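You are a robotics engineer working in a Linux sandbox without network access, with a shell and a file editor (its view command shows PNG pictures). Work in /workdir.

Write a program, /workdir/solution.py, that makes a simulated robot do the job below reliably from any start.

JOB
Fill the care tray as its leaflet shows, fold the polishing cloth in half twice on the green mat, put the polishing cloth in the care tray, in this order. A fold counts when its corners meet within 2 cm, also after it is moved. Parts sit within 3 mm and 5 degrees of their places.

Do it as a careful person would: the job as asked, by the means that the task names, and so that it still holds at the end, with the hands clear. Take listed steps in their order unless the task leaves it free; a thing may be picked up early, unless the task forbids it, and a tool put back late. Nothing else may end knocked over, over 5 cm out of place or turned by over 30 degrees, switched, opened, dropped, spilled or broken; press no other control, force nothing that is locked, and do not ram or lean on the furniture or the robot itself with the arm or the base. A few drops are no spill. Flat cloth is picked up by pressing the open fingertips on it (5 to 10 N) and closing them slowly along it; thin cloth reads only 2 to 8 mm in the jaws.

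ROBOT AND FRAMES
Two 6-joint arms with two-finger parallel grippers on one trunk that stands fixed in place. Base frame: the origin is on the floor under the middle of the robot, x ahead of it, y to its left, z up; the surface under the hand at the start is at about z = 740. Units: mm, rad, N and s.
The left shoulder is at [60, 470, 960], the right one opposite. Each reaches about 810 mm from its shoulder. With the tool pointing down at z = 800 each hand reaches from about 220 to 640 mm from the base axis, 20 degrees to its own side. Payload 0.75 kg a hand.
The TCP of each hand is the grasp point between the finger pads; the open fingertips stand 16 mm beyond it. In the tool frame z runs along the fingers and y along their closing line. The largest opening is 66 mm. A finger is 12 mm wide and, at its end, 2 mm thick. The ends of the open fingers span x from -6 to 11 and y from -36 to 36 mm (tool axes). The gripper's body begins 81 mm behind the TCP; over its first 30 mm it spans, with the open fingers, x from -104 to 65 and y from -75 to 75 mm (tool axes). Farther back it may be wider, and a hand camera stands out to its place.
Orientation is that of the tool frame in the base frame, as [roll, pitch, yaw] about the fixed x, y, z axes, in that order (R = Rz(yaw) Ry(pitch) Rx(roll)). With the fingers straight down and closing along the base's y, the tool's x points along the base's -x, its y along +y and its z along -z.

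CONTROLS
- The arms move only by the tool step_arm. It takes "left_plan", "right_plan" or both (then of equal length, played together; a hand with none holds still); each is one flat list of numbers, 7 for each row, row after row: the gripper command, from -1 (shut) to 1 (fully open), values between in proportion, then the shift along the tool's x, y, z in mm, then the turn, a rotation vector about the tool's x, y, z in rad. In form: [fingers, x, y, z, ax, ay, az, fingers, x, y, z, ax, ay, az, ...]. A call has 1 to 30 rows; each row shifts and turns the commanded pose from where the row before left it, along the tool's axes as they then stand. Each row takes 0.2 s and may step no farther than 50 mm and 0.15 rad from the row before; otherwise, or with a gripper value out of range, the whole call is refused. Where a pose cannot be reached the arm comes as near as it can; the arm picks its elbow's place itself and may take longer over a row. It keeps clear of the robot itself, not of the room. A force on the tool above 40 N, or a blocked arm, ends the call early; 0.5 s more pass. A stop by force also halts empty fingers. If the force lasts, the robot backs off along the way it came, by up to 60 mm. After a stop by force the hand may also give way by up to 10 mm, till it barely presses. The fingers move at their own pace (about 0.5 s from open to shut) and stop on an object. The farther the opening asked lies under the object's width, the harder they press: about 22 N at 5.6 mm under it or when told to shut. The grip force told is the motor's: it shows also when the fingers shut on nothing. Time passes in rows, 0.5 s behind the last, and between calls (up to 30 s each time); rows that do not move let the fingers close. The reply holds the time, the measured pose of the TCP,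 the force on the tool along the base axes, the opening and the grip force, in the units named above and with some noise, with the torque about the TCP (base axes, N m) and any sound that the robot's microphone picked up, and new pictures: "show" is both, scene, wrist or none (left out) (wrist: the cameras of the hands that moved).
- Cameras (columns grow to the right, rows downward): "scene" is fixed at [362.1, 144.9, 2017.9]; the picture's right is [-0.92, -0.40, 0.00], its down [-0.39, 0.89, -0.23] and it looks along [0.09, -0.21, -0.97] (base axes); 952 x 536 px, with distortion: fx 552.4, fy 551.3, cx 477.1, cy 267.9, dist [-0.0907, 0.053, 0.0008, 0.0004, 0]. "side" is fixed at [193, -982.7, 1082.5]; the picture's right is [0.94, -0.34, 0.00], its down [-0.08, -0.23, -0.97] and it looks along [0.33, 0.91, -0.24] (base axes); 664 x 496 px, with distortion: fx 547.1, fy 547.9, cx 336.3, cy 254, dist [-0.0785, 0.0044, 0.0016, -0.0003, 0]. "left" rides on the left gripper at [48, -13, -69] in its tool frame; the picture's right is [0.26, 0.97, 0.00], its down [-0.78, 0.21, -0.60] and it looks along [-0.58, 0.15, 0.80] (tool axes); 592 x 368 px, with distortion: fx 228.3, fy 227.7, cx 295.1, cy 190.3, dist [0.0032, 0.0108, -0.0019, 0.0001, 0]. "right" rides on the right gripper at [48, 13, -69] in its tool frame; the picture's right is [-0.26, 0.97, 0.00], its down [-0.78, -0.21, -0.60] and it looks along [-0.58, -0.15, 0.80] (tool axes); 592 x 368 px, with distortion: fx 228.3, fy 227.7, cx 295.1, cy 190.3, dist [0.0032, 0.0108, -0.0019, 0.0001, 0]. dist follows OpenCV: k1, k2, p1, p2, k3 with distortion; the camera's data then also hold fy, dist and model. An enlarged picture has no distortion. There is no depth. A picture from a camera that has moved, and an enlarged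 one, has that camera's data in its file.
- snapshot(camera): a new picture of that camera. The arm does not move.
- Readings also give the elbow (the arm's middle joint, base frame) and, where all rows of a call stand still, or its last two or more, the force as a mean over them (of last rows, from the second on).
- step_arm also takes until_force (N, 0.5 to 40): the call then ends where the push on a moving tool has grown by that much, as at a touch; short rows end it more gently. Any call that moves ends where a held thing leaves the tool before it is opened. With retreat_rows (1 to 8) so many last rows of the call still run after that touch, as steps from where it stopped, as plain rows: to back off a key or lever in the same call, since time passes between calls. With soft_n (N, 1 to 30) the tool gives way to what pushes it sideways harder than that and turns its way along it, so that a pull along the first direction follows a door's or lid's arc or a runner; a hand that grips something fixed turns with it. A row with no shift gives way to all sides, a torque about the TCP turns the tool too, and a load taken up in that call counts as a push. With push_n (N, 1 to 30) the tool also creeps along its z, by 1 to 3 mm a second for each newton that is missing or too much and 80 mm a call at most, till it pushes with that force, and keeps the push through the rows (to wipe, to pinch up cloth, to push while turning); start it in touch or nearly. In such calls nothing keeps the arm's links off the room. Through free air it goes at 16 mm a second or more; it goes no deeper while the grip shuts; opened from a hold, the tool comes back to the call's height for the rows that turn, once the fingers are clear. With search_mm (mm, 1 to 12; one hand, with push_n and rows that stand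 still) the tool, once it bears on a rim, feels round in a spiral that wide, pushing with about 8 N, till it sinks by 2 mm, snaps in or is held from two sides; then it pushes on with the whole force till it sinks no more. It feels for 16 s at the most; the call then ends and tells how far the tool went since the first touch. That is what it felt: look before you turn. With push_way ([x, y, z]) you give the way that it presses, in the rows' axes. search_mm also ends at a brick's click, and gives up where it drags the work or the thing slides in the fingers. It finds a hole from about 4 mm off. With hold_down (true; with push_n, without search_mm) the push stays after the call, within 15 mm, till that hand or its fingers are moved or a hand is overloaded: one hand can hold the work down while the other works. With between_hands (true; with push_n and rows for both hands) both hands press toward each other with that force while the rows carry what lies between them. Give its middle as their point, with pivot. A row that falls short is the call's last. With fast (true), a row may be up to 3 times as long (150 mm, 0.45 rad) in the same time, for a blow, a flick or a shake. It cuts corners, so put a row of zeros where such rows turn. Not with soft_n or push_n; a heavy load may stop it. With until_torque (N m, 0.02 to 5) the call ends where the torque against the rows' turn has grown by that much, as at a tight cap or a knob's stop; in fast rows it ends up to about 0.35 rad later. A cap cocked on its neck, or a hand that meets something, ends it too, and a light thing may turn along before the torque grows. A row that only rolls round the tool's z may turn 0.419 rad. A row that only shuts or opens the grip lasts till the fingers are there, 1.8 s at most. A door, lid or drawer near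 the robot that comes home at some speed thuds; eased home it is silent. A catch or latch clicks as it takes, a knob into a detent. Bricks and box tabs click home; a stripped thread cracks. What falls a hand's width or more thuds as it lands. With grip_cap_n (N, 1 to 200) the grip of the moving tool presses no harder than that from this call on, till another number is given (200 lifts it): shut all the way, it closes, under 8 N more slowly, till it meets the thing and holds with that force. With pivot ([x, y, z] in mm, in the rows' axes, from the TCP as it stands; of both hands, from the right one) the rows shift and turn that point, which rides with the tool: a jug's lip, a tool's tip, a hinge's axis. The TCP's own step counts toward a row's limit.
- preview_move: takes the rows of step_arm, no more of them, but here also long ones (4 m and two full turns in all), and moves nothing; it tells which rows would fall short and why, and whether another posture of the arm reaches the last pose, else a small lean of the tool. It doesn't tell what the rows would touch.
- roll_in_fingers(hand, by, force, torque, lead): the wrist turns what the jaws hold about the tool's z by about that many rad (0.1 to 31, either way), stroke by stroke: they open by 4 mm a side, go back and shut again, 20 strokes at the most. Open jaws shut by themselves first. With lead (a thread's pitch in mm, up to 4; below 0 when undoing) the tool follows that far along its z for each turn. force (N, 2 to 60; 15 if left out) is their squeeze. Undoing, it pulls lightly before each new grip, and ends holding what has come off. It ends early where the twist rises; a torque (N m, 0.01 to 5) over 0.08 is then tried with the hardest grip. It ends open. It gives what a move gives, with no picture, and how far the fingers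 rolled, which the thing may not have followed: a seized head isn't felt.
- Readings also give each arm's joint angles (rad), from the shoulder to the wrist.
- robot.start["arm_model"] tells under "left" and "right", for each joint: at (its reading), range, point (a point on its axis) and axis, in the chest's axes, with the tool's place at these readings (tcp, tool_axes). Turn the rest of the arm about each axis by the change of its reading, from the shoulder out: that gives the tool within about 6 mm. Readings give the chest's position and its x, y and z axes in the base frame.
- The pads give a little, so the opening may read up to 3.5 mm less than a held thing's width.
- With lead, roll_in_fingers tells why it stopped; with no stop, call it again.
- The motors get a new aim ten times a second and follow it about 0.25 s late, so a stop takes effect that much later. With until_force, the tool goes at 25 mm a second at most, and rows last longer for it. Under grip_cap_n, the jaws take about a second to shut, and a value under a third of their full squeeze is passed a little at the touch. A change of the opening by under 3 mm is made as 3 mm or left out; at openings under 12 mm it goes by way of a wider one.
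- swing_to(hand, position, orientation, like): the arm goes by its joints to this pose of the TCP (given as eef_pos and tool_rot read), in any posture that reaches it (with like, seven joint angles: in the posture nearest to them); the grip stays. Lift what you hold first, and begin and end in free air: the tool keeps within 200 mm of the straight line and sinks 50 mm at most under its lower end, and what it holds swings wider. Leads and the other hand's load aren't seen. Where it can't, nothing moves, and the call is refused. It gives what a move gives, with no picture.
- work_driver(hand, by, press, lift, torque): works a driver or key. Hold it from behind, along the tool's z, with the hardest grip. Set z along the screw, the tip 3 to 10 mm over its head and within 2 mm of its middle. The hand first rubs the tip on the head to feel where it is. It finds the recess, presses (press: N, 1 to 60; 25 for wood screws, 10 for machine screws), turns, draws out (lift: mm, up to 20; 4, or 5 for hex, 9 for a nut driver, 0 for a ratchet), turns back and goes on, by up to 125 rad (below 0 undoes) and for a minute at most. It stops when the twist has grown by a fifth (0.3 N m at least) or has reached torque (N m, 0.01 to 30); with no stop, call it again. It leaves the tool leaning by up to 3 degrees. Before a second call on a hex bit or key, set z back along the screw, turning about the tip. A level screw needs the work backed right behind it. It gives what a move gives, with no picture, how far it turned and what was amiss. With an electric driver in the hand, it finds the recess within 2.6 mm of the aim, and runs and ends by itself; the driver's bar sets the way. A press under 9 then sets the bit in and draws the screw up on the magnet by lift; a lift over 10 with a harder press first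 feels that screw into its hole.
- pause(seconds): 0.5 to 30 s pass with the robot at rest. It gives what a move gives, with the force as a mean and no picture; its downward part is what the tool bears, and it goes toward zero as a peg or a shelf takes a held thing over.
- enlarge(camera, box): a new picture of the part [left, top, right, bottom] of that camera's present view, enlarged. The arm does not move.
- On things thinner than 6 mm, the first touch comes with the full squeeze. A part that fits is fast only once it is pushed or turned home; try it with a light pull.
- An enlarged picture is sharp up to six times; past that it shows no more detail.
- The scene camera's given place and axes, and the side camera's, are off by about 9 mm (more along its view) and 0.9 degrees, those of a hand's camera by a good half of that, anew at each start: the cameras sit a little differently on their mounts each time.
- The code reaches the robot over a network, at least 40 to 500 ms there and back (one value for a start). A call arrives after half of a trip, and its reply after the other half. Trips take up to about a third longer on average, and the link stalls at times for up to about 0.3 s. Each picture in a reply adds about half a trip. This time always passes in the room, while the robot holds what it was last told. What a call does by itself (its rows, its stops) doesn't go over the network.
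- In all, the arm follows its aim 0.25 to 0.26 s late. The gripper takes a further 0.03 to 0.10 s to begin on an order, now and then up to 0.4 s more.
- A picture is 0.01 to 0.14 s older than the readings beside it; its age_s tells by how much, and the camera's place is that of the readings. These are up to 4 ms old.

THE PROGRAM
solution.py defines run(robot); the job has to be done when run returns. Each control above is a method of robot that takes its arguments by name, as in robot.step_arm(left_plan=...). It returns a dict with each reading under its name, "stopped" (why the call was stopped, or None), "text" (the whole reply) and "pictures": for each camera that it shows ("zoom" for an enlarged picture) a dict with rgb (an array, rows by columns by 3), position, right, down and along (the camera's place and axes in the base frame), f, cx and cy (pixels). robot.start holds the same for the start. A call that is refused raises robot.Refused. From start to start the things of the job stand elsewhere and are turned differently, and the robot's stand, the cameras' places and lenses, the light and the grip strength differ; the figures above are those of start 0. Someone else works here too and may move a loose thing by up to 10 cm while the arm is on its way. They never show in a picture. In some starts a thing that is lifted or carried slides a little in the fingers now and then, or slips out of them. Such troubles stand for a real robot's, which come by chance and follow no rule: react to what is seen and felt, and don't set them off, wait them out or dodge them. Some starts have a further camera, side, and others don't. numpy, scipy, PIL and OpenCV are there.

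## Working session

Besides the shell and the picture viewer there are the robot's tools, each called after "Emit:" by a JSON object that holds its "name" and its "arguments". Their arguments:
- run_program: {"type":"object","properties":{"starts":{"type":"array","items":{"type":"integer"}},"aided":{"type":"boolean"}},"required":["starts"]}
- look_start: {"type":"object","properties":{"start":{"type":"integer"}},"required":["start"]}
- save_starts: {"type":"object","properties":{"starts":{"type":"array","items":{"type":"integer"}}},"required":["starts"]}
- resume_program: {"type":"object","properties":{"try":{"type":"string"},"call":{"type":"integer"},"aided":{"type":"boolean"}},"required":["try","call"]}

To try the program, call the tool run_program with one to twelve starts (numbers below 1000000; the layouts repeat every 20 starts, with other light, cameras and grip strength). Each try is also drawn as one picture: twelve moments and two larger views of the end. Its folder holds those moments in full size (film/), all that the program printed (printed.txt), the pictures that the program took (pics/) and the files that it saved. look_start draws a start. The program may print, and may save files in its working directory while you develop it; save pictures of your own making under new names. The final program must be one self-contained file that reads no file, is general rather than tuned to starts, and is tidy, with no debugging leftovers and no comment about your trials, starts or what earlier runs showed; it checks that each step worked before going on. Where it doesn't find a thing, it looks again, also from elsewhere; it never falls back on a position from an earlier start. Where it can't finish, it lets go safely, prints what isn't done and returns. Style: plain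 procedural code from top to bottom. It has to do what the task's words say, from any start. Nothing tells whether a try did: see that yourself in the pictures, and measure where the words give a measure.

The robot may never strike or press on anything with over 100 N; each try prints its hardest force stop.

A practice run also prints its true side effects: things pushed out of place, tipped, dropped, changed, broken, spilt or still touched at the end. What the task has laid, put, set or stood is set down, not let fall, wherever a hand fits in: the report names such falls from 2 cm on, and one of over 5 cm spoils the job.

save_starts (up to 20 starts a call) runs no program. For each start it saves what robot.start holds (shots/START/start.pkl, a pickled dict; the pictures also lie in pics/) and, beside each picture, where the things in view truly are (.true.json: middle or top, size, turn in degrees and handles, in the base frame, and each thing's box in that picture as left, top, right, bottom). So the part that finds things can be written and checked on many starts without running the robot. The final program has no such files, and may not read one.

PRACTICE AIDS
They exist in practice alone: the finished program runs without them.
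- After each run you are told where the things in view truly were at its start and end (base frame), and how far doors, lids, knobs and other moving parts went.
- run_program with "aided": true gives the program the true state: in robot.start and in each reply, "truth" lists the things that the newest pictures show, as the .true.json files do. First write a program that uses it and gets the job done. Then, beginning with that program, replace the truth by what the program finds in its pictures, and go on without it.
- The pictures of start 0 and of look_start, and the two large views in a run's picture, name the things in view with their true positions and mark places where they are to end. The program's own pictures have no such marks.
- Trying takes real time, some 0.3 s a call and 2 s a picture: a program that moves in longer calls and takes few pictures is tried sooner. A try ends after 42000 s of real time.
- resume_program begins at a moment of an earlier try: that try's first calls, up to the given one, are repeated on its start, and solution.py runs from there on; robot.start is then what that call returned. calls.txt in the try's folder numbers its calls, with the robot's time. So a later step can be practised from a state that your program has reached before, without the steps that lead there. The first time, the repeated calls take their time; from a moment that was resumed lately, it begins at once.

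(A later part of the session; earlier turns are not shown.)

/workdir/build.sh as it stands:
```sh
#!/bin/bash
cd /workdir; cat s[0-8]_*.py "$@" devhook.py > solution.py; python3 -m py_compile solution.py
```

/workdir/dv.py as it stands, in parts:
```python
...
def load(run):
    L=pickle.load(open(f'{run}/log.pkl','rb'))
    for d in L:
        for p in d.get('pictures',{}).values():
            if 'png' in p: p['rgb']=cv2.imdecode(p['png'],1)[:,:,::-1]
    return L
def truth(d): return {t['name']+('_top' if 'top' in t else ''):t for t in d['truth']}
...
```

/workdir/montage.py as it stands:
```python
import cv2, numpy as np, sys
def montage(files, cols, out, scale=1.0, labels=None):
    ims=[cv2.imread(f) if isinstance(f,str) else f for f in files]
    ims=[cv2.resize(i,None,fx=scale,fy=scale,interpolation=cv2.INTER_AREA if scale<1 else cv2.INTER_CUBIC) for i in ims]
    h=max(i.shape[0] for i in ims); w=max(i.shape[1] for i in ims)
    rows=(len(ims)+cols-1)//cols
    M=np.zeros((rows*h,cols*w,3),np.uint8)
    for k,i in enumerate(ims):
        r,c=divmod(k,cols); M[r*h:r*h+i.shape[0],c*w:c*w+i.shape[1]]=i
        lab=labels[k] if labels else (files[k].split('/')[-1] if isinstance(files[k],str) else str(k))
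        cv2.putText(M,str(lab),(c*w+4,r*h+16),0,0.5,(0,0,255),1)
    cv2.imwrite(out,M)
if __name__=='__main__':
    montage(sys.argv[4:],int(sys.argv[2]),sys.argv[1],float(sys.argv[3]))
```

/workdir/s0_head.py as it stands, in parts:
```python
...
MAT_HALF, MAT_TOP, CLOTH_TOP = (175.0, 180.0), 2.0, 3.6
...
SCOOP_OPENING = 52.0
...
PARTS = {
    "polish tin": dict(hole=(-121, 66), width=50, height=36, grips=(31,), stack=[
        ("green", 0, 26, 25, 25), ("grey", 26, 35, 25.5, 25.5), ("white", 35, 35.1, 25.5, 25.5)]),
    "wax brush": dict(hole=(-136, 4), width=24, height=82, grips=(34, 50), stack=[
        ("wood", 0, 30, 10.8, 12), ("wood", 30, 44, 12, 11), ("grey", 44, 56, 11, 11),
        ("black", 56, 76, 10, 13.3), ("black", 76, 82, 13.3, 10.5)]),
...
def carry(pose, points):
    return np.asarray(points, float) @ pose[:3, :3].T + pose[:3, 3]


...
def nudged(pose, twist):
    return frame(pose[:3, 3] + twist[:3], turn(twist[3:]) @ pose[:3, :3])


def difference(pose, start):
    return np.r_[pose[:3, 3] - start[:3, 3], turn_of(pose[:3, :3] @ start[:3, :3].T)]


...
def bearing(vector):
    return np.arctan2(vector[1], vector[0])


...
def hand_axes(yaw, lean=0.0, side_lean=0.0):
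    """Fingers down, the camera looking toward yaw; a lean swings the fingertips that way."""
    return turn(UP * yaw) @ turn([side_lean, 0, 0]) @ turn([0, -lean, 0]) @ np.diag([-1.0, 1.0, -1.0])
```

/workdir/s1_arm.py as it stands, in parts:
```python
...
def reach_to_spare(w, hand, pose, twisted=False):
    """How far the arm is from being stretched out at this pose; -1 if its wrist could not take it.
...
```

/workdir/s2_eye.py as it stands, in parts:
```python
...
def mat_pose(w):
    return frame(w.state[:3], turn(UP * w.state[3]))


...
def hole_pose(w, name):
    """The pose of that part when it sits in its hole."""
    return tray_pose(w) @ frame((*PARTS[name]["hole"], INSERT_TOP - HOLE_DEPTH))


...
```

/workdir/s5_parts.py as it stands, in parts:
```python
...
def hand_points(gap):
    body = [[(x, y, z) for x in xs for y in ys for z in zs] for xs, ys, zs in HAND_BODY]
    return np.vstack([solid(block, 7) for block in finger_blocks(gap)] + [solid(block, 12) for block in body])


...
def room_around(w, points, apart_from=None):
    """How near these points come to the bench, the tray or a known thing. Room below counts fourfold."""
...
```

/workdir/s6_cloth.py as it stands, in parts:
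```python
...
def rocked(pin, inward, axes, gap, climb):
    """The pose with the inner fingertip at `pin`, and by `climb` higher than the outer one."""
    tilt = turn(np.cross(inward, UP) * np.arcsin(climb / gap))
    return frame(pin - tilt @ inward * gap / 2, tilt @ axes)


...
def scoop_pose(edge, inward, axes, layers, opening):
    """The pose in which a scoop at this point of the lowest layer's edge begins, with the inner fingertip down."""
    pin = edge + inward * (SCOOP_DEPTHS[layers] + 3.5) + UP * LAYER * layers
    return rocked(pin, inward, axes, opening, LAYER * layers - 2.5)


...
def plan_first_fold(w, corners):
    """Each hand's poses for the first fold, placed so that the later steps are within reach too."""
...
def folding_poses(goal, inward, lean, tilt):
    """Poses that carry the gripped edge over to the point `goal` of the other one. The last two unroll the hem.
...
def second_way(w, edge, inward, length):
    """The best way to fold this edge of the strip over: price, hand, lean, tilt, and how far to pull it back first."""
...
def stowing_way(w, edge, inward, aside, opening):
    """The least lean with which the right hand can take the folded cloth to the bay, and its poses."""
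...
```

```bash
cd /workdir; python3 final.py cand_138.py; cat r1.py; ./build.sh r1.py; cat tt.sh; cat d124.py
```

```text
unused top: []
2168 lines; longest 120

_begin, _persist = begin, persist
def begin(robot):
    w = _begin(robot); m = _truth(robot.start).get('green mat_top'); w.true_mat = m['top'] if m else None; w.step_no = 0
    return w
def persist(w, step, *arguments, **kw):
    _persist(w, step, *arguments, **kw); w.step_no += 1; _save(w, f'step{w.step_no}')
#!/bin/bash
# compact whole-job summary
cd /workdir; n=$(ls runs | tail -1 | cut -d_ -f1); for d in runs/${1:-$n}_*; do
echo -n "${d##*start} seat$(grep -c 'checkpoint step[2-8] ' $d/notes.txt) "
grep -E 'FOLD|swept|lifted|BAY|SETBACK|overhang|layers|limit|!! short' $d/notes.txt | sed -E 's/ top [0-9.]+//; s/from FR: //; s/swept \[ *(\S+) +(\S+) *\].*/sw\2/; s/(FOLD1) gaps ([0-9]+ [0-9]+).*/F1 \2/; s/, /,/g; s/carry: lean ([0-9]+).0 overhang/| oh/; s/lifted /l/; s/SETBACK the /!/; s/SETBACK /!/; s/worst //; s/layers.*shift (\[.*\]) apart/sh\1 ap/; s/!! [0-9]+ stopped.*limit.*/FORCE/; s/!! short.*/SHORT/; s/FOLD2/F2/; s/N[RL] |FL //g' | tr '\n' ' ' | tr -s ' '; grep -E "Error|Stopped|could not" $d/printed.txt | cut -c1-120 | tr '\n' ' '; echo; done
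import glob,re,sys,numpy as np
num=lambda s:[float(x) for x in re.findall(r'-?\d+\.?\d*',s)]
R={2:[],4:[]}
for f in sorted(glob.glob('runs/*/notes.txt')):
    if int(f[5:8])<int(sys.argv[1]): continue
    t=open(f).read()
    for m in re.finditer(r'(fold 2:|carry: lean)(.*?)shut (\S+)[^\n]*\n(?:   lifted (\S+))?',t,re.S):
        s=m[2]
        if 'jog' not in s: continue
        g=lambda k:num(re.findall(k+r' (.*)',s)[0]); st=[num(x) for x in re.findall(r'step (.*)',s)]
        n=2 if 'fold' in m[1] else 4; first=t.count(m[1],0,m.start())==0
        set_pin=g('swept')[1]-sum(x[2] for x in st)
        R[n].append((g('jog')[2]-g('felt')[1],g('jog')[2],set_pin,g('jog')[5],float(m[4] or 0),float(m[3]),f[5:8]+'_'+f[-13:-10]+('' if first else '*')))
for n in R:
    print(n,'layers: skid pin setpin Fz lifted')
    print(' | '.join(f"{r[0]:.0f} {r[1]:.0f} {r[2]:.0f} F{r[3]:.0f} {r[4] or -r[5]}{'*'*('*' in r[6])}" for r in sorted(R[n])))
```

Emit:
{"name": "run_program", "arguments": {"starts": [801,800,781,787,789,790,724,727,730,601,607], "aided": true}}

```text
start 801: the program ran to its end; ended at 727 s after 350 calls; force stops 0; side effects: none; picture: runs/138_start801/film.png
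truly, at the start (base frame, mm): polish tin middle [390.0, 226.0, 758.0], turned -56.0 degrees; oil bottle middle [627.0, 172.0, 784.0], turned 140.0 degrees; wax brush middle [643.0, 236.0, 781.0], turned -105.0 degrees; beech touch up pen middle [500.0, 170.0, 792.0], turned -90.0 degrees; white touch up pen middle [500.0, 250.0, 792.0], turned -90.0 degrees; beech filler stick middle [301.0, 187.0, 770.0], turned 121.0 degrees; white filler stick middle [412.0, 150.0, 770.0], turned -106.0 degrees; polishing cloth middle [482.0, -29.0, 744.0], its own corners [[330.0, 98.0, 743.0], [348.0, -179.0, 743.0], [633.0, -147.0, 743.0], [618.0, 108.0, 743.0]], 94% lying open; green mat top [470.0, -65.0, 742.0], turned -90.0 degrees; care tray top [526.0, -370.0, 744.0], turned -90.0 degrees; care tray middle [470.0, -370.0, 755.0], turned -90.0 degrees; small drawer box middle [570.0, 530.0, 762.0], turned -90.0 degrees
truly, at the end (base frame, mm): polish tin middle [347.0, -305.0, 764.0], turned -75.0 degrees; oil bottle middle [396.0, -350.0, 790.0], turned 69.0 degrees; wax brush middle [331.0, -367.0, 787.0], turned 154.0 degrees; beech touch up pen middle [399.0, -406.0, 794.0], turned -146.0 degrees; white touch up pen middle [399.0, -451.0, 794.0], turned -116.0 degrees; beech filler stick middle [345.0, -406.0, 776.0], turned 90.0 degrees; white filler stick middle [344.0, -451.0, 776.0], turned -90.0 degrees; polishing cloth middle [519.0, -370.0, 748.0], its own corners [[593.0, -427.0, 752.0], [589.0, -434.0, 745.0], [590.0, -437.0, 747.0], [590.0, -433.0, 750.0]], 26% lying open; green mat top [470.0, -65.0, 742.0], turned -90.0 degrees; care tray top [525.0, -370.0, 744.0], turned -90.0 degrees; riser side middle [365.0, -680.0, 780.0], turned 90.0 degrees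; riser divider middle [435.0, -680.0, 780.0], turned 90.0 degrees; riser side middle [505.0, -680.0, 780.0], turned 90.0 degrees; care tray middle [469.0, -370.0, 755.0], turned -90.0 degrees; small drawer box middle [570.0, 530.0, 762.0], turned -90.0 degrees
The parts and the folded cloth are in the tray.
cpu 50.8

start 800: the program ran to its end; ended at 644 s after 302 calls; force stops 0; side effects: none; picture: runs/138_start800/film.png
truly, at the start (base frame, mm): polish tin middle [408.0, 77.0, 759.0], turned 51.0 degrees; oil bottle middle [417.0, 250.0, 784.0], turned 156.0 degrees; wax brush middle [477.0, 109.0, 781.0], turned 90.0 degrees; beech touch up pen middle [550.0, 120.0, 792.0], turned -90.0 degrees; white touch up pen middle [550.0, 200.0, 792.0], turned -90.0 degrees; beech filler stick middle [453.0, 163.0, 770.0], turned -42.0 degrees; white filler stick middle [630.0, 123.0, 770.0], turned 21.0 degrees; polishing cloth middle [532.0, -113.0, 744.0], its own corners [[380.0, 14.0, 743.0], [397.0, -263.0, 743.0], [683.0, -231.0, 743.0], [668.0, 24.0, 743.0]], 94% lying open; green mat top [520.0, -115.0, 742.0], turned -90.0 degrees; care tray top [576.0, -420.0, 744.0], turned -90.0 degrees; small drawer box middle [620.0, 480.0, 762.0], turned -90.0 degrees; care tray middle [520.0, -420.0, 755.0], turned -90.0 degrees
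truly, at the end (base frame, mm): polish tin middle [398.0, -355.0, 764.0], turned 20.0 degrees; oil bottle middle [446.0, -401.0, 790.0], turned 108.0 degrees; wax brush middle [382.0, -417.0, 787.0], turned 46.0 degrees; beech touch up pen middle [451.0, -456.0, 794.0], turned -125.0 degrees; white touch up pen middle [450.0, -501.0, 794.0], turned -139.0 degrees; beech filler stick middle [395.0, -457.0, 776.0], turned -89.0 degrees; white filler stick middle [395.0, -500.0, 776.0], turned -90.0 degrees; polishing cloth middle [425.0, -113.0, 743.0], its own corners [[490.0, 33.0, 743.0], [493.0, -256.0, 743.0], [493.0, -257.0, 745.0], [494.0, 32.0, 744.0]], 51% lying open; green mat top [520.0, -115.0, 742.0], turned -90.0 degrees; care tray top [576.0, -420.0, 744.0], turned -90.0 degrees; riser side middle [415.0, -730.0, 780.0], turned 90.0 degrees; riser divider middle [485.0, -730.0, 780.0], turned 90.0 degrees; care tray middle [520.0, -420.0, 755.0], turned -90.0 degrees; riser side middle [555.0, -730.0, 780.0], turned 90.0 degrees
Stopped: the folded cloth is out of reach. Not done: folding it a second time, squaring its corners, putting it in the tray.
cpu 42.0

start 781: the program ran to its end; ended at 730 s after 346 calls; force stops 0; side effects: none; picture: runs/138_start781/film.png
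truly, at the start (base frame, mm): polish tin middle [390.0, 226.0, 758.0], turned -56.0 degrees; oil bottle middle [627.0, 172.0, 784.0], turned 140.0 degrees; wax brush middle [643.0, 236.0, 781.0], turned -105.0 degrees; beech touch up pen middle [500.0, 170.0, 792.0], turned -90.0 degrees; white touch up pen middle [500.0, 250.0, 792.0], turned -90.0 degrees; beech filler stick middle [301.0, 187.0, 770.0], turned 121.0 degrees; white filler stick middle [412.0, 150.0, 770.0], turned -106.0 degrees; polishing cloth middle [482.0, -29.0, 744.0], its own corners [[330.0, 98.0, 743.0], [348.0, -179.0, 743.0], [633.0, -147.0, 743.0], [618.0, 108.0, 743.0]], 94% lying open; green mat top [470.0, -65.0, 742.0], turned -90.0 degrees; care tray top [526.0, -370.0, 744.0], turned -90.0 degrees; care tray middle [470.0, -370.0, 755.0], turned -90.0 degrees; small drawer box middle [570.0, 530.0, 762.0], turned -90.0 degrees
truly, at the end (base frame, mm): polish tin middle [347.0, -305.0, 764.0], turned -89.0 degrees; oil bottle middle [396.0, -350.0, 790.0], turned 64.0 degrees; wax brush middle [332.0, -366.0, 787.0], turned 146.0 degrees; beech touch up pen middle [399.0, -406.0, 794.0], turned -125.0 degrees; white touch up pen middle [400.0, -451.0, 794.0], turned -136.0 degrees; beech filler stick middle [345.0, -407.0, 776.0], turned 90.0 degrees; white filler stick middle [346.0, -451.0, 776.0], turned -90.0 degrees; polishing cloth middle [527.0, -376.0, 748.0], its own corners [[596.0, -436.0, 752.0], [596.0, -443.0, 745.0], [596.0, -444.0, 747.0], [594.0, -442.0, 749.0]], 26% lying open; green mat top [470.0, -65.0, 742.0], turned -90.0 degrees; care tray top [526.0, -370.0, 744.0], turned -90.0 degrees; riser side middle [365.0, -680.0, 780.0], turned 90.0 degrees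; riser divider middle [435.0, -680.0, 780.0], turned 90.0 degrees; riser side middle [505.0, -680.0, 780.0], turned 90.0 degrees; care tray middle [470.0, -370.0, 755.0], turned -90.0 degrees; small drawer box middle [570.0, 530.0, 762.0], turned -90.0 degrees
The parts and the folded cloth are in the tray.
cpu 49.0

start 787: the program ran to its end; ended at 716 s after 373 calls; force stops 0; side effects: none; picture: runs/138_start787/film.png
truly, at the start (base frame, mm): polish tin middle [297.0, 352.0, 758.0], turned -122.0 degrees; oil bottle middle [494.0, 353.0, 784.0], turned -66.0 degrees; wax brush middle [674.0, 273.0, 781.0], turned -173.0 degrees; beech touch up pen middle [450.0, 270.0, 792.0], turned -90.0 degrees; white touch up pen middle [450.0, 350.0, 792.0], turned -90.0 degrees; beech filler stick middle [375.0, 408.0, 770.0], turned 78.0 degrees; white filler stick middle [296.0, 229.0, 770.0], turned 102.0 degrees; polishing cloth middle [425.0, 51.0, 744.0], its own corners [[266.0, 169.0, 743.0], [299.0, -107.0, 743.0], [582.0, -59.0, 743.0], [553.0, 196.0, 743.0]], 94% lying open; green mat top [420.0, 35.0, 742.0], turned -90.0 degrees; care tray top [476.0, -270.0, 744.0], turned -90.0 degrees; care tray middle [420.0, -270.0, 755.0], turned -90.0 degrees; small drawer box middle [520.0, 630.0, 762.0], turned -90.0 degrees; small drawer box middle [710.0, 630.0, 762.0], turned -90.0 degrees
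truly, at the end (base frame, mm): polish tin middle [298.0, -204.0, 764.0], turned -157.0 degrees; oil bottle middle [347.0, -249.0, 790.0], turned -150.0 degrees; wax brush middle [282.0, -266.0, 787.0], turned 96.0 degrees; beech touch up pen middle [350.0, -306.0, 794.0], turned -141.0 degrees; white touch up pen middle [349.0, -351.0, 794.0], turned -151.0 degrees; beech filler stick middle [295.0, -306.0, 776.0], turned 91.0 degrees; white filler stick middle [295.0, -351.0, 776.0], turned 89.0 degrees; polishing cloth middle [475.0, -274.0, 748.0], its own corners [[532.0, -343.0, 752.0], [535.0, -350.0, 745.0], [536.0, -351.0, 747.0], [531.0, -349.0, 750.0]], 27% lying open; green mat top [420.0, 35.0, 742.0], turned -90.0 degrees; care tray top [476.0, -270.0, 744.0], turned -90.0 degrees; riser side middle [315.0, -580.0, 780.0], turned 90.0 degrees; riser divider middle [385.0, -580.0, 780.0], turned 90.0 degrees; riser side middle [455.0, -580.0, 780.0], turned 90.0 degrees; small drawer box middle [520.0, 630.0, 762.0], turned -90.0 degrees; care tray middle [420.0, -270.0, 755.0], turned -90.0 degrees; riser back middle [615.0, -660.0, 780.0], turned -90.0 degrees
Trying again: the polish tin slipped out of the right hand.
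The parts and the folded cloth are in the tray.
cpu 49.9

start 789: the program ran to its end; ended at 924 s after 386 calls; force stops 0; side effects: none; picture: runs/138_start789/film.png
truly, at the start (base frame, mm): polish tin middle [462.0, 392.0, 758.0], turned 62.0 degrees; oil bottle middle [323.0, 239.0, 784.0], turned -144.0 degrees; wax brush middle [681.0, 170.0, 781.0], turned -97.0 degrees; beech touch up pen middle [500.0, 220.0, 792.0], turned -90.0 degrees; white touch up pen middle [500.0, 300.0, 792.0], turned -90.0 degrees; beech filler stick middle [340.0, 293.0, 770.0], turned 137.0 degrees; white filler stick middle [430.0, 268.0, 770.0], turned -160.0 degrees; polishing cloth middle [475.0, -32.0, 744.0], its own corners [[315.0, 85.0, 743.0], [351.0, -190.0, 743.0], [633.0, -140.0, 743.0], [602.0, 114.0, 743.0]], 94% lying open; green mat top [470.0, -15.0, 742.0], turned -90.0 degrees; care tray top [526.0, -320.0, 744.0], turned -90.0 degrees; care tray middle [470.0, -320.0, 755.0], turned -90.0 degrees
truly, at the end (base frame, mm): polish tin middle [348.0, -255.0, 764.0], turned -20.0 degrees; oil bottle middle [397.0, -300.0, 790.0], turned 154.0 degrees; wax brush middle [332.0, -316.0, 787.0], turned -153.0 degrees; beech touch up pen middle [401.0, -354.0, 794.0], turned -139.0 degrees; white touch up pen middle [400.0, -400.0, 794.0], turned -145.0 degrees; beech filler stick middle [345.0, -356.0, 776.0], turned 91.0 degrees; white filler stick middle [345.0, -400.0, 776.0], turned -90.0 degrees; polishing cloth middle [528.0, -327.0, 748.0], its own corners [[593.0, -391.0, 751.0], [595.0, -395.0, 746.0], [594.0, -398.0, 747.0], [592.0, -397.0, 749.0]], 25% lying open; green mat top [470.0, -15.0, 742.0], turned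 -90.0 degrees; care tray top [526.0, -320.0, 744.0], turned -90.0 degrees; riser side middle [365.0, -630.0, 780.0], turned 90.0 degrees; riser divider middle [435.0, -630.0, 780.0], turned 90.0 degrees; riser side middle [505.0, -630.0, 780.0], turned 90.0 degrees; care tray middle [470.0, -320.0, 755.0], turned -90.0 degrees; small drawer box middle [570.0, 580.0, 762.0], turned -90.0 degrees
Trying again: the polish tin is not where it was.
Trying again: the polish tin slipped out of the left hand.
Trying again: the oil bottle slipped out of the left hand.
The parts and the folded cloth are in the tray.
cpu 60.8

start 790: the program ran to its end; ended at 724 s after 350 calls; force stops 0; side effects: none; picture: runs/138_start790/film.png
truly, at the start (base frame, mm): polish tin middle [328.0, 380.0, 758.0], turned -175.0 degrees; oil bottle middle [584.0, 407.0, 784.0], turned 143.0 degrees; wax brush middle [694.0, 265.0, 781.0], turned 14.0 degrees; beech touch up pen middle [500.0, 270.0, 792.0], turned -90.0 degrees; white touch up pen middle [500.0, 350.0, 792.0], turned -90.0 degrees; beech filler stick middle [383.0, 291.0, 770.0], turned -90.0 degrees; white filler stick middle [324.0, 458.0, 770.0], turned 32.0 degrees; polishing cloth middle [482.0, 60.0, 744.0], its own corners [[338.0, 196.0, 743.0], [339.0, -82.0, 743.0], [625.0, -67.0, 743.0], [626.0, 188.0, 743.0]], 95% lying open; green mat top [470.0, 35.0, 742.0], turned -90.0 degrees; care tray top [526.0, -270.0, 744.0], turned -90.0 degrees; care tray middle [470.0, -270.0, 755.0], turned -90.0 degrees; small drawer box middle [570.0, 630.0, 762.0], turned -90.0 degrees
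truly, at the end (base frame, mm): polish tin middle [347.0, -204.0, 764.0], turned 180.0 degrees; oil bottle middle [397.0, -250.0, 790.0], turned 60.0 degrees; wax brush middle [332.0, -265.0, 787.0], turned -81.0 degrees; beech touch up pen middle [401.0, -305.0, 794.0], turned -146.0 degrees; white touch up pen middle [401.0, -350.0, 794.0], turned -147.0 degrees; beech filler stick middle [346.0, -306.0, 776.0], turned -90.0 degrees; white filler stick middle [345.0, -350.0, 776.0], turned -89.0 degrees; polishing cloth middle [525.0, -278.0, 748.0], its own corners [[589.0, -343.0, 751.0], [594.0, -347.0, 745.0], [594.0, -349.0, 747.0], [588.0, -348.0, 749.0]], 26% lying open; green mat top [470.0, 35.0, 742.0], turned -90.0 degrees; care tray top [526.0, -270.0, 744.0], turned -90.0 degrees; riser side middle [365.0, -580.0, 780.0], turned 90.0 degrees; riser divider middle [435.0, -580.0, 780.0], turned 90.0 degrees; riser side middle [505.0, -580.0, 780.0], turned 90.0 degrees; small drawer box middle [570.0, 630.0, 762.0], turned -90.0 degrees; care tray middle [470.0, -270.0, 755.0], turned -90.0 degrees
The parts and the folded cloth are in the tray.
cpu 49.0

start 724: the program ran to its end; ended at 836 s after 367 calls; force stops 0; side effects: none; picture: runs/138_start724/film.png
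truly, at the start (base frame, mm): polish tin middle [411.0, 281.0, 758.0], turned -16.0 degrees; oil bottle middle [305.0, 205.0, 784.0], turned 141.0 degrees; wax brush middle [626.0, 303.0, 781.0], turned -102.0 degrees; beech touch up pen middle [500.0, 220.0, 792.0], turned -90.0 degrees; white touch up pen middle [500.0, 300.0, 792.0], turned -90.0 degrees; beech filler stick middle [534.0, 290.0, 770.0], turned -53.0 degrees; white filler stick middle [345.0, 358.0, 770.0], turned 68.0 degrees; polishing cloth middle [478.0, -18.0, 744.0], its own corners [[334.0, 118.0, 743.0], [335.0, -160.0, 743.0], [622.0, -145.0, 743.0], [622.0, 111.0, 743.0]], 94% lying open; green mat top [470.0, -15.0, 742.0], turned -90.0 degrees; care tray top [526.0, -320.0, 744.0], turned -90.0 degrees; care tray middle [470.0, -320.0, 755.0], turned -90.0 degrees; small drawer box middle [570.0, 580.0, 762.0], turned -90.0 degrees
truly, at the end (base frame, mm): polish tin middle [348.0, -255.0, 764.0], turned -59.0 degrees; oil bottle middle [397.0, -300.0, 790.0], turned 111.0 degrees; wax brush middle [334.0, -315.0, 787.0], turned 164.0 degrees; beech touch up pen middle [401.0, -356.0, 794.0], turned -123.0 degrees; white touch up pen middle [400.0, -401.0, 794.0], turned -144.0 degrees; beech filler stick middle [345.0, -357.0, 776.0], turned -91.0 degrees; white filler stick middle [346.0, -401.0, 776.0], turned 89.0 degrees; polishing cloth middle [524.0, -328.0, 748.0], its own corners [[588.0, -392.0, 753.0], [594.0, -398.0, 746.0], [589.0, -400.0, 747.0], [585.0, -398.0, 752.0]], 26% lying open; green mat top [470.0, -15.0, 742.0], turned -90.0 degrees; care tray top [526.0, -320.0, 744.0], turned -90.0 degrees; riser side middle [365.0, -630.0, 780.0], turned 90.0 degrees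; riser divider middle [435.0, -630.0, 780.0], turned 90.0 degrees; riser side middle [505.0, -630.0, 780.0], turned 90.0 degrees; care tray middle [470.0, -320.0, 755.0], turned -90.0 degrees; small drawer box middle [570.0, 580.0, 762.0], turned -90.0 degrees
The parts and the folded cloth are in the tray.
cpu 49.2

start 727: the program ran to its end; ended at 733 s after 386 calls; force stops 0; side effects: none; picture: runs/138_start727/film.png
truly, at the start (base frame, mm): polish tin middle [297.0, 352.0, 758.0], turned -122.0 degrees; oil bottle middle [494.0, 353.0, 784.0], turned -66.0 degrees; wax brush middle [674.0, 273.0, 781.0], turned -173.0 degrees; beech touch up pen middle [450.0, 270.0, 792.0], turned -90.0 degrees; white touch up pen middle [450.0, 350.0, 792.0], turned -90.0 degrees; beech filler stick middle [375.0, 408.0, 770.0], turned 78.0 degrees; white filler stick middle [296.0, 229.0, 770.0], turned 102.0 degrees; polishing cloth middle [425.0, 51.0, 744.0], its own corners [[266.0, 169.0, 743.0], [299.0, -107.0, 743.0], [582.0, -59.0, 743.0], [553.0, 196.0, 743.0]], 94% lying open; green mat top [420.0, 35.0, 742.0], turned -90.0 degrees; care tray top [476.0, -270.0, 744.0], turned -90.0 degrees; care tray middle [420.0, -270.0, 755.0], turned -90.0 degrees
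truly, at the end (base frame, mm): polish tin middle [298.0, -204.0, 764.0], turned -134.0 degrees; oil bottle middle [348.0, -249.0, 790.0], turned -146.0 degrees; wax brush middle [282.0, -266.0, 787.0], turned 107.0 degrees; beech touch up pen middle [351.0, -305.0, 794.0], turned -130.0 degrees; white touch up pen middle [350.0, -350.0, 794.0], turned -145.0 degrees; beech filler stick middle [296.0, -305.0, 776.0], turned 91.0 degrees; white filler stick middle [296.0, -349.0, 776.0], turned 88.0 degrees; polishing cloth middle [477.0, -277.0, 748.0], its own corners [[545.0, -337.0, 752.0], [545.0, -346.0, 745.0], [546.0, -347.0, 747.0], [542.0, -344.0, 750.0]], 26% lying open; green mat top [420.0, 35.0, 742.0], turned -90.0 degrees; care tray top [477.0, -268.0, 744.0], turned -90.0 degrees; riser side middle [315.0, -580.0, 780.0], turned 90.0 degrees; riser divider middle [385.0, -580.0, 780.0], turned 90.0 degrees; riser side middle [455.0, -580.0, 780.0], turned 90.0 degrees; small drawer box middle [520.0, 630.0, 762.0], turned -90.0 degrees; care tray middle [421.0, -269.0, 755.0], turned -90.0 degrees; riser back middle [615.0, -660.0, 780.0], turned -90.0 degrees
Trying again: the oil bottle had come out of its hole.
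The parts and the folded cloth are in the tray.
cpu 47.1

start 730: the program ran to its end; ended at 849 s after 390 calls; force stops 0; side effects: none; picture: runs/138_start730/film.png
truly, at the start (base frame, mm): polish tin middle [328.0, 380.0, 758.0], turned -175.0 degrees; oil bottle middle [584.0, 407.0, 784.0], turned 143.0 degrees; wax brush middle [694.0, 265.0, 781.0], turned 14.0 degrees; beech touch up pen middle [500.0, 270.0, 792.0], turned -90.0 degrees; white touch up pen middle [500.0, 350.0, 792.0], turned -90.0 degrees; beech filler stick middle [383.0, 291.0, 770.0], turned -90.0 degrees; white filler stick middle [324.0, 458.0, 770.0], turned 32.0 degrees; polishing cloth middle [482.0, 60.0, 744.0], its own corners [[338.0, 196.0, 743.0], [339.0, -82.0, 743.0], [625.0, -67.0, 743.0], [626.0, 188.0, 743.0]], 95% lying open; green mat top [470.0, 35.0, 742.0], turned -90.0 degrees; care tray top [526.0, -270.0, 744.0], turned -90.0 degrees; small drawer box middle [570.0, 630.0, 762.0], turned -90.0 degrees; care tray middle [470.0, -270.0, 755.0], turned -90.0 degrees
truly, at the end (base frame, mm): polish tin middle [347.0, -205.0, 764.0], turned 153.0 degrees; oil bottle middle [397.0, -249.0, 790.0], turned 56.0 degrees; wax brush middle [332.0, -266.0, 787.0], turned -38.0 degrees; beech touch up pen middle [401.0, -305.0, 794.0], turned 164.0 degrees; white touch up pen middle [401.0, -350.0, 794.0], turned -130.0 degrees; beech filler stick middle [345.0, -305.0, 776.0], turned -90.0 degrees; white filler stick middle [345.0, -350.0, 776.0], turned -91.0 degrees; polishing cloth middle [525.0, -279.0, 748.0], its own corners [[594.0, -337.0, 751.0], [594.0, -347.0, 745.0], [595.0, -348.0, 747.0], [591.0, -344.0, 749.0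]], 26% lying open; green mat top [470.0, 35.0, 742.0], turned -90.0 degrees; care tray top [526.0, -270.0, 744.0], turned -90.0 degrees; riser side middle [365.0, -580.0, 780.0], turned 90.0 degrees; riser divider middle [435.0, -580.0, 780.0], turned 90.0 degrees; riser side middle [505.0, -580.0, 780.0], turned 90.0 degrees; small drawer box middle [570.0, 630.0, 762.0], turned -90.0 degrees; care tray middle [470.0, -270.0, 755.0], turned -90.0 degrees
Trying again: the beech pen is not where it was.
The parts and the folded cloth are in the tray.
cpu 52.7

start 601: the program ran to its end; ended at 922 s after 386 calls; force stops 0; side effects: none; picture: runs/138_start601/film.png
truly, at the start (base frame, mm): polish tin middle [390.0, 226.0, 758.0], turned -56.0 degrees; oil bottle middle [627.0, 172.0, 784.0], turned 140.0 degrees; wax brush middle [643.0, 236.0, 781.0], turned -105.0 degrees; beech touch up pen middle [500.0, 170.0, 792.0], turned -90.0 degrees; white touch up pen middle [500.0, 250.0, 792.0], turned -90.0 degrees; beech filler stick middle [301.0, 187.0, 770.0], turned 121.0 degrees; white filler stick middle [412.0, 150.0, 770.0], turned -106.0 degrees; polishing cloth middle [482.0, -29.0, 744.0], its own corners [[330.0, 98.0, 743.0], [348.0, -179.0, 743.0], [633.0, -147.0, 743.0], [618.0, 108.0, 743.0]], 94% lying open; green mat top [470.0, -65.0, 742.0], turned -90.0 degrees; care tray top [526.0, -370.0, 744.0], turned -90.0 degrees; care tray middle [470.0, -370.0, 755.0], turned -90.0 degrees; small drawer box middle [570.0, 530.0, 762.0], turned -90.0 degrees
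truly, at the end (base frame, mm): polish tin middle [348.0, -305.0, 764.0], turned -99.0 degrees; oil bottle middle [395.0, -349.0, 790.0], turned 60.0 degrees; wax brush middle [332.0, -366.0, 787.0], turned 147.0 degrees; beech touch up pen middle [400.0, -405.0, 794.0], turned -135.0 degrees; white touch up pen middle [401.0, -451.0, 794.0], turned -120.0 degrees; beech filler stick middle [345.0, -406.0, 776.0], turned 90.0 degrees; white filler stick middle [345.0, -449.0, 776.0], turned -90.0 degrees; polishing cloth middle [522.0, -372.0, 748.0], its own corners [[587.0, -430.0, 751.0], [586.0, -440.0, 745.0], [588.0, -448.0, 746.0], [585.0, -444.0, 750.0]], 27% lying open; green mat top [470.0, -65.0, 742.0], turned -90.0 degrees; care tray top [526.0, -370.0, 744.0], turned -90.0 degrees; riser side middle [365.0, -680.0, 780.0], turned 90.0 degrees; riser divider middle [435.0, -680.0, 780.0], turned 90.0 degrees; riser side middle [505.0, -680.0, 780.0], turned 90.0 degrees; care tray middle [470.0, -370.0, 755.0], turned -90.0 degrees; small drawer box middle [570.0, 530.0, 762.0], turned -90.0 degrees
Trying again: the left hand may hold only the upper layer.
The parts and the folded cloth are in the tray.
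cpu 49.8

start 607: the program ran to its end; ended at 716 s after 352 calls; force stops 0; side effects: none; picture: runs/138_start607/film.png
truly, at the start (base frame, mm): polish tin middle [297.0, 352.0, 758.0], turned -122.0 degrees; oil bottle middle [494.0, 353.0, 784.0], turned -66.0 degrees; wax brush middle [673.0, 273.0, 781.0], turned -173.0 degrees; beech touch up pen middle [450.0, 270.0, 792.0], turned -90.0 degrees; white touch up pen middle [450.0, 350.0, 792.0], turned -90.0 degrees; beech filler stick middle [375.0, 408.0, 770.0], turned 78.0 degrees; white filler stick middle [295.0, 229.0, 770.0], turned 102.0 degrees; polishing cloth middle [425.0, 51.0, 744.0], its own corners [[266.0, 169.0, 743.0], [299.0, -106.0, 743.0], [582.0, -58.0, 743.0], [553.0, 196.0, 743.0]], 94% lying open; green mat top [420.0, 35.0, 742.0], turned -90.0 degrees; care tray top [476.0, -270.0, 744.0], turned -90.0 degrees; care tray middle [420.0, -270.0, 755.0], turned -90.0 degrees
truly, at the end (base frame, mm): polish tin middle [298.0, -204.0, 764.0], turned 157.0 degrees; oil bottle middle [347.0, -249.0, 790.0], turned -132.0 degrees; wax brush middle [283.0, -265.0, 787.0], turned 91.0 degrees; beech touch up pen middle [350.0, -305.0, 794.0], turned -144.0 degrees; white touch up pen middle [351.0, -351.0, 794.0], turned -138.0 degrees; beech filler stick middle [295.0, -306.0, 776.0], turned 91.0 degrees; white filler stick middle [295.0, -350.0, 776.0], turned 90.0 degrees; polishing cloth middle [476.0, -276.0, 748.0], its own corners [[542.0, -338.0, 750.0], [545.0, -342.0, 745.0], [550.0, -342.0, 747.0], [540.0, -344.0, 749.0]], 27% lying open; green mat top [420.0, 35.0, 742.0], turned -90.0 degrees; care tray top [476.0, -270.0, 744.0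], turned -90.0 degrees; riser side middle [315.0, -580.0, 780.0], turned 90.0 degrees; riser divider middle [385.0, -580.0, 780.0], turned 90.0 degrees; riser side middle [455.0, -580.0, 780.0], turned 90.0 degrees; small drawer box middle [520.0, 630.0, 762.0], turned -90.0 degrees; care tray middle [420.0, -270.0, 755.0], turned -90.0 degrees; riser back middle [615.0, -660.0, 780.0], turned -90.0 degrees
The parts and the folded cloth are in the tray.
cpu 47.1
```

```bash
cd /workdir; ./tt.sh 138; sed -n '/checkpoint step9/,$p' runs/138_start800/notes.txt | cut -c1-200
```

```text
601 seat7 F1 4 2 sw35.3 l3.1 33 !left hand may hold only the upper layer 316 sw36.7 l2.8 33 F1 45 5 F2 33 [-1,-5,-2] [-12,26,4] [-11,4,4] sh[ 4. -20.] ap 33.6 F2 sq16 17 [-1,0,-2] [-11,12,5] [-9,-1,4] sh[ 4. -2.] ap 15.6 | oh 0.0 sw42.1 l3.7 33 BAY 19 [-2,8,-1] [-1,18,5] [-3,4,4] 
607 seat7 F1 2 3 sw36.6 l4.6 30 F1 4 2 F2 16 [1,1,-2] [-9,6,9] [-8,0,4] sh[ 0. -3.] ap 10.8 | oh -1.7 sw39.9 l4.2 30 BAY 10 [-5,0,-2] [-8,4,3] [-10,-2,2] 
724 seat7  SHORT F1 2 2 sw30.2 l4.2 33 F1 5 3 F2 11 [0,-2,-2] [-7,1,6] [-7,-4,2] sh[ 0. -1.] ap 8.3 | oh -1.5 sw36.7 l5.6 33 BAY 11 [5,2,-1] [-1,8,6] [-4,2,5] 
727 seat7 !oil bottle had come out of its hole 273 F1 2 3 sw32.8 l4.6 33 F1 4 2 F2 13 [-1,-2,-1] [-4,6,9] [-4,2,5] sh[ 0. -4.] ap 9.6 | oh -1.7 sw35.5 l6.8 18 BAY 11 [-1,1,-2] [-1,10,5] [-4,3,3] 
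730 seat7 !beech pen is not where it was 163 F1 2 3 sw34. l4.4 33 F1 3 3 F2 12 [-2,-2,0] [-9,3,8] [-6,-2,4] sh[ 0. -2.] ap 9.9 | oh -1.9 sw39.1 l6.4 19 BAY 12 [-1,1,-2] [-1,11,4] [-4,4,2] 
781 seat7 F1 2 2 sw35.5 l4.6 28 F1 3 3 F2 9 [-2,-2,-1] [-6,1,7] [-5,-4,3] sh[0 0] ap 9.1 | oh -1.6 sw37.4 l7.7 22 BAY 10 [0,1,-2] [0,8,5] [-2,2,2] 
787 seat7 !polish tin slipped out of the right hand 73 F1 2 2 sw36.1 l5.3 28 F1 5 2 F2 15 [0,-1,-1] [-9,4,10] [-9,-1,4] sh[ 1. -3.] ap 12.1 | oh -1.5 sw39.5 l4.2 27 BAY 10 [-1,1,-2] [-4,8,5] [-5,2,3] 
789 seat7 !polish tin is not where it was 57 !polish tin slipped out of the left hand 69 !oil bottle slipped out of the left hand 138 SHORT SHORT SHORT SHORT F1 2 2 sw31.5 l4.3 29 F1 2 2 F2 10 [-1,-1,-2] [-6,3,6] [-4,-2,3] sh[ 0. -1.] ap 6.4 | oh -2.0 sw35.8 l3.6 30 BAY 8 [1,3,-1] [-1,7,4] [-2,1,2] 
790 seat7 F1 3 2 sw38.3 l4.4 27 F1 4 3 F2 13 [-1,-1,-2] [-9,3,7] [-8,-2,3] sh[ 1. -2.] ap 10.4 | oh -1.5 sw33.7 l7.0 15 BAY 9 [0,2,-2] [-5,6,4] [-6,1,2] 
800 seat7 F1 4 2 Stopped: the folded cloth is out of reach. Not done: folding it a second time, squaring its corners, putting it in the t 
801 seat7 F1 2 3 sw33.4 l6.4 13 F1 5 3 F2 14 [0,-4,-1] [-2,8,6] [-3,2,3] sh[ 0. -8.] ap 11.4 | oh -1.6 sw33.7 l4.1 24 BAY 12 [-1,3,-2] [3,10,5] [0,4,3] 
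checkpoint step9 after call 273
   cloth [[-138, 135], [-122, -149], [161, -116], [147, 139]] area 777
   plan [-10  10   0] 66.0 [16, 24]
   plan [-10  20   0] 66.0 [16, 24]
   plan [-10   0   0] 48.0 [24, 24]
   plan [-10 -10   0] 48.0 [24, 32]
   plan [-10 -20   0] 27.0 [inf, 32]
   outside 0
   land left [-1.2 -0.1]
   closed 2.5 8
   weak 2.5 7.8
   shut 2.3 27
   land right [0.2 1.4]
   closed 2.1 33
   shut 2.1 33
   cloth [[-124, 137], [-101, -150], [145, -130], [128, 150]] area 634
   skews [-1.9  1.7] lengths [252. 246.]
   hang 249.1 [2.3, 26.6, 2.1, 32.3]
   hanging [[-3, 147, 37], [-9, -135, 24], [1, -135, 25], [0, 149, 38]]
   HANG near, far [132, 131, 132, 131]
   cloth [[-169, 145], [-171, -142], [-28, -143], [-26, 145]] area 420
FOLD1 gaps 4 2 [-4, 1, -1] [0, 1, -2] top 750.0
checkpoint step10 after call 298
   cloth [[-169, 145], [-171, -142], [-28, -143], [-26, 145]] area 420
EVEN left lag 0 short False
EVEN right lag 0 short False
checkpoint step11 after call 300
   cloth [[-169, 145], [-171, -142], [-28, -143], [-26, 145]] area 420
checkpoint step12 after call 302
```

```bash
cd /workdir && cat > d132.py <<'E'
import dd2,gzip
from dd2 import *
dd2.note=lambda *a:None
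def ck(run,name):
    f=f'runs/{run}/ckpt_{name}.pkl'; w=SimpleNamespace(**pickle.load((gzip.open if open(f,'rb').read(2)==b'\x1f\x8b' else open)(f,'rb'))); return w
if __name__=='__main__':
  w=ck('138_start800','step11'); print(w.state[:7],[a.barred for a in w.arms.values()])
  for x in (-115,-105,-99,-93,-85):
    row=[]
    for y in (-20,-10,-5,0,3,6,10,20,30):
        edge=carry(mat_pose(w),(x,y+144,MAT_TOP)); r=second_way(w,edge,-mat_pose(w)[:3,1],288)
        row.append(f"{y}:{str(r[1])[0]}{r[2]}/{r[3]}/{r[4]}")
    print(x,*row)
E
time python3 d132.py; grep -h -E "fold 2:" runs/1[0-3]*_start*[02468]0/notes.txt | sort | uniq -c; for d in runs/1[0-3]*_start*[02468]0; do grep -q "fold 2:" $d/notes.txt 2>/dev/null && echo $d $(grep -E "fold 2:|FOLD2|BAY|carry" $d/notes.txt | cut -c1-60 | tr '\n' '|'); done
```

```text
[ 518.43 -117.13  739.18   -0.    515.49 -423.39   -0.  ] [[], []]
-115 -20:r12/-12/0 -10:r18/0/0 -5:r18/-12/0 0:r24/0/0 3:r24/0/0 6:r24/0/0 10:l6/36/90 20:l0/36/90 30:l0/36/90
-105 -20:r18/0/0 -10:r18/-12/0 -5:r24/0/0 0:r24/0/0 3:r24/0/0 6:l6/36/90 10:l6/36/90 20:l0/36/90 30:l0/36/90
-99 -20:r18/-12/0 -10:r24/0/0 -5:r24/0/0 0:r24/0/0 3:N0/0/0 6:N0/0/0 10:l6/36/90 20:l6/36/90 30:l0/36/90
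-93 -20:r18/-12/0 -10:r24/0/0 -5:r24/0/0 0:N0/0/0 3:N0/0/0 6:N0/0/0 10:N0/0/0 20:l6/36/90 30:l0/36/90
-85 -20:r24/0/0 -10:r24/0/0 -5:N0/0/0 0:N0/0/0 3:N0/0/0 6:N0/0/0 10:N0/0/0 20:l6/36/90 30:l6/36/90
      1 fold 2: left lean 6 tilt 36 pull 90 length 287
      3 fold 2: right lean 24 tilt 0 pull 0 length 288
      3 fold 2: right lean 24 tilt 0 pull 0 length 289
      1 fold 2: right lean 6 tilt -12 pull 0 length 288
runs/116_start520 fold 2: right lean 24 tilt 0 pull 0 length 289|FOLD2 worst 23 from FR: NR [0, 0, -2] NL [6, 20, 7] FL [6, 1|FOLD2 sq16 worst 20 from FR: NR [4, 12, -2] NL [8, 16, 9] FL|FOLD2 sq18 worst 15 from FR: NR [4, 13, -2] NL [7, 9, 9] FL |carry: lean 0.0 overhang -0.7|carry: lean 0.0 overhang -0.7|BAY worst 190 from FR: NR [18, 187, 29] NL [19, 22, 5] FL [1|
runs/121_start540 fold 2: right lean 24 tilt 0 pull 0 length 288|FOLD2 worst 9 from FR: NR [1, 2, -1] NL [2, 3, 8] FL [3, -3,|carry: lean 0.0 overhang 2.8|BAY worst 19 from FR: NR [6, 5, -1] NL [18, 3, 4] FL [16, -3|
runs/121_start560 fold 2: right lean 24 tilt 0 pull 0 length 288|FOLD2 worst 13 from FR: NR [0, 2, -2] NL [1, 6, 10] FL [2, 2|carry: lean 0.0 overhang -0.8|BAY worst 14 from FR: NR [-2, 2, -2] NL [7, 11, 4] FL [6, 7,|
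runs/122_start580 fold 2: right lean 24 tilt 0 pull 0 length 289|FOLD2 worst 13 from FR: NR [0, 1, -2] NL [-6, -6, 6] FL [-5,|carry: lean 0.0 overhang 6.2|BAY worst 11 from FR: NR [-2, 1, -2] NL [3, -4, 4] FL [0, -9|
runs/122_start600 fold 2: right lean 24 tilt 0 pull 0 length 288|FOLD2 worst 9 from FR: NR [1, 0, -1] NL [-4, -2, 6] FL [-4, |carry: lean 0.0 overhang 0.2|BAY worst 13 from FR: NR [-5, 3, -2] NL [6, 8, 4] FL [3, 3, |
runs/132_start640 fold 2: left lean 6 tilt 36 pull 90 length 287|FOLD2 worst 34 from FR: NR [1, -6, -2] NL [-16, -3, 7] FL [-|carry: lean 0.0 overhang -2.2|BAY worst 35 from FR: NR [3, 3, -1] NL [-14, 10, 6] FL [-29,|
runs/132_start680 fold 2: right lean 24 tilt 0 pull 0 length 289|FOLD2 worst 19 from FR: NR [-2, -1, -1] NL [-14, -3, 13] FL |FOLD2 sq16 worst 14 from FR: NR [-2, -1, -1] NL [-6, 2, 12] |carry: lean 0.0 overhang 0.4|BAY worst 9 from FR: NR [0, 4, -2] NL [2, 5, 7] FL [0, -1, 4|
runs/136_start780 fold 2: right lean 6 tilt -12 pull 0 length 288|FOLD2 worst 23 from FR: NR [-1, -2, -1] NL [-14, -8, 9] FL [|carry: lean 0.0 overhang 1.6|BAY worst 15 from FR: NR [-2, 0, -2] NL [-7, 8, 5] FL [-14, |
real	0m16.381s
user	0m15.559s
sys	0m0.194s
```

```bash
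cd /workdir && cat > d133.py <<'E'
from d132 import *
w=ck('138_start800','step11')
def why(hand,poses,gap):
    points = hand_points(gap); body = points[points[:, 2] < -20]
    steps = [(start, difference(end, start)) for start, end in zip(poses, poses[1:])]
    way = [(i,nudged(start, step * share)) for i,(start, step) in enumerate(steps) for share in np.linspace(0, 1, 2 + int(np.linalg.norm(step[:3]) / 15))]
    return round(reach_to_spare(w,hand,poses[0])), min((round(reach_to_spare(w,hand,p,True)),i) for i,p in way), min((round(room_around(w,carry(p,body))),i) for i,p in way)
edge=carry(mat_pose(w),(-97,2+144,MAT_TOP)); inward=-mat_pose(w)[:3,1]
for lean in (21,24,27,30,33,36):
  for tilt in (-12,0,12):
    axes, goal = hand_axes(bearing(inward) + np.pi / 2, np.radians(lean)), edge + 288 * inward
    first = scoop_pose(edge, inward, axes, 2, SCOOP_OPENING); last = rocked(edge + inward * 40, inward, axes, 14.6, 4.5)
    print(lean,tilt,why('right',[first,last]+folding_poses(goal,inward,lean,tilt),50))
E
python3 d133.py
```

```text
21 -12 (46, (-1, 5), (16, 0))
21 0 (46, (5, 0), (16, 0))
21 12 (46, (5, 0), (16, 0))
24 -12 (51, (-1, 5), (12, 0))
24 0 (51, (10, 0), (12, 0))
24 12 (51, (10, 0), (12, 0))
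27 -12 (55, (-1, 5), (8, 0))
27 0 (55, (16, 0), (8, 0))
27 12 (55, (16, 0), (8, 0))
30 -12 (59, (-1, 5), (5, 0))
30 0 (59, (22, 0), (5, 0))
30 12 (59, (22, 0), (5, 0))
33 -12 (63, (-1, 5), (1, 0))
33 0 (63, (27, 0), (1, 0))
33 12 (63, (27, 0), (1, 0))
36 -12 (67, (-1, 5), (-3, 0))
36 0 (67, (32, 0), (-3, 0))
36 12 (67, (32, 0), (-3, 0))
```

```bash
cd /workdir && cat > d134.py <<'E'
# plan + feasibility margin of fold 2 / stow for each distinct layout
from d130 import *
def job(k):
    w=copy.deepcopy(W[k]); w.parts.update({n:hole_pose(w,n) for n in PARTS})
    T=truth({'truth':json.load(open(f'shots/{k}/pics/000_scene.true.json'))['things']}); C=np.array(T['polishing cloth']['own_corners'],float)
    ways=plan_first_fold(w,C); mid=carry(np.linalg.inv(mat_pose(w)),(ways['left'][5]+ways['right'][5])[:3,3]/2); out=[f'layout {k} mat {w.state[:2]} crease {mid[:2].round()}']
    left=mat_pose(w)[:3,1]
    for dx in (-8,0,8):
        row=[]
        for dy in (-10,-5,0,5,10):
            m=carry(mat_pose(w),(mid[0]+56+dx,mid[1]+dy,MAT_TOP)); r=second_way(w,m+left*144,-left,288)
            s=stowing_way(w,m-left*(144-r[4]),left,0,SCOOP_OPENING)[0]
            row.append(f"{str(r[1])[0]}{r[2]}/{r[3]}/{r[4]}|{np.degrees(s):.0f}")
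        out.append(f'  {dx:3} '+' '.join(row))
    return '\n'.join(out)
if __name__=='__main__':
    with Pool(2) as p: print('\n'.join(p.map(job,[int(a) for a in sys.argv[1:]] or [0,1,2,3,5,7,8,13,15],chunksize=1)))
E
time python3 d134.py
```

```text
layout 0 mat [ 520. -115.] crease [-155.   10.]
   -8 r24/0/0|0 l6/36/90|0 l6/36/90|0 l6/36/90|0 l0/36/90|0
    0 N0/0/0|0 N0/0/0|0 l6/36/90|0 l6/36/90|0 l6/36/90|0
    8 N0/0/0|0 N0/0/0|0 N0/0/0|0 l6/36/90|0 l6/36/90|0
layout 1 mat [470. -65.] crease [-148.   10.]
   -8 l0/24/90|0 l0/18/90|0 l0/18/90|0 l0/18/90|0 l0/18/90|0
    0 l0/24/90|0 l0/24/90|0 l0/18/90|0 l0/18/90|0 l0/18/90|0
    8 l0/24/90|0 l0/24/90|0 l0/24/90|0 l0/18/90|0 l0/18/90|0
layout 2 mat [470. -15.] crease [-148.   10.]
   -8 l0/12/90|0 l0/6/90|0 l0/6/90|0 l0/6/90|0 l0/6/90|0
    0 l0/12/90|0 l0/12/90|0 l0/6/90|0 l0/6/90|0 l0/6/90|0
    8 l0/12/90|0 l0/12/90|0 l0/12/90|0 l0/6/90|0 l0/6/90|0
layout 3 mat [470.  35.] crease [-148.   20.]
   -8 l0/0/60|0 l0/0/60|0 l0/0/60|0 l0/0/60|0 l0/0/60|0
    0 l0/0/90|0 l0/0/60|0 l0/0/60|0 l0/0/60|0 l0/0/60|0
    8 l0/0/90|0 l0/0/90|0 l0/0/60|0 l0/0/60|0 l0/0/60|0
layout 5 mat [420. -15.] crease [-98.  20.]
   -8 l0/24/30|0 l0/18/30|0 l0/18/30|0 l0/18/30|0 l0/18/30|0
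    0 l0/24/30|0 l0/24/30|0 l0/18/30|0 l0/18/30|0 l0/18/30|0
    8 l0/24/30|0 l0/24/30|0 l0/24/30|0 l0/18/30|0 l0/18/30|0
layout 7 mat [420.  35.] crease [-98.  20.]
   -8 l0/12/30|0 l0/6/30|0 l0/6/30|0 l0/6/30|0 l0/6/30|0
    0 l0/12/30|0 l0/12/30|0 l0/6/30|0 l0/6/30|0 l0/6/30|0
    8 l0/12/30|0 l0/12/30|0 l0/12/30|0 l0/6/30|0 l0/6/30|0
layout 8 mat [470.  85.] crease [-148.   10.]
   -8 l0/0/30|0 l0/0/30|0 l0/0/30|0 l0/0/0|0 l0/0/0|0
    0 l0/0/30|0 l0/0/30|0 l0/0/30|0 l0/0/30|0 l0/0/30|0
    8 l0/0/30|0 l0/0/30|0 l0/0/30|0 l0/0/30|0 l0/0/30|0
layout 13 mat [520. -15.] crease [-155.   20.]
   -8 l0/12/90|0 l0/12/90|0 l0/12/90|0 l0/12/90|0 l0/12/90|0
    0 l0/18/90|0 l0/12/90|0 l0/12/90|0 l0/12/90|0 l0/12/90|0
    8 l0/18/90|0 l0/18/90|0 l0/12/90|0 l0/12/90|0 l0/12/90|0
layout 15 mat [520.  35.] crease [-155.   20.]
   -8 l0/0/90|6 l0/0/90|12 l0/0/90|12 l0/0/90|12 l0/6/60|6
    0 l0/6/90|12 l0/0/90|12 l0/0/90|12 l0/6/60|6 l0/6/60|6
    8 l0/6/90|12 l0/12/60|0 l0/12/60|6 l0/6/60|6 l0/6/60|6
real	0m17.350s
user	0m32.180s
sys	0m0.094s
```

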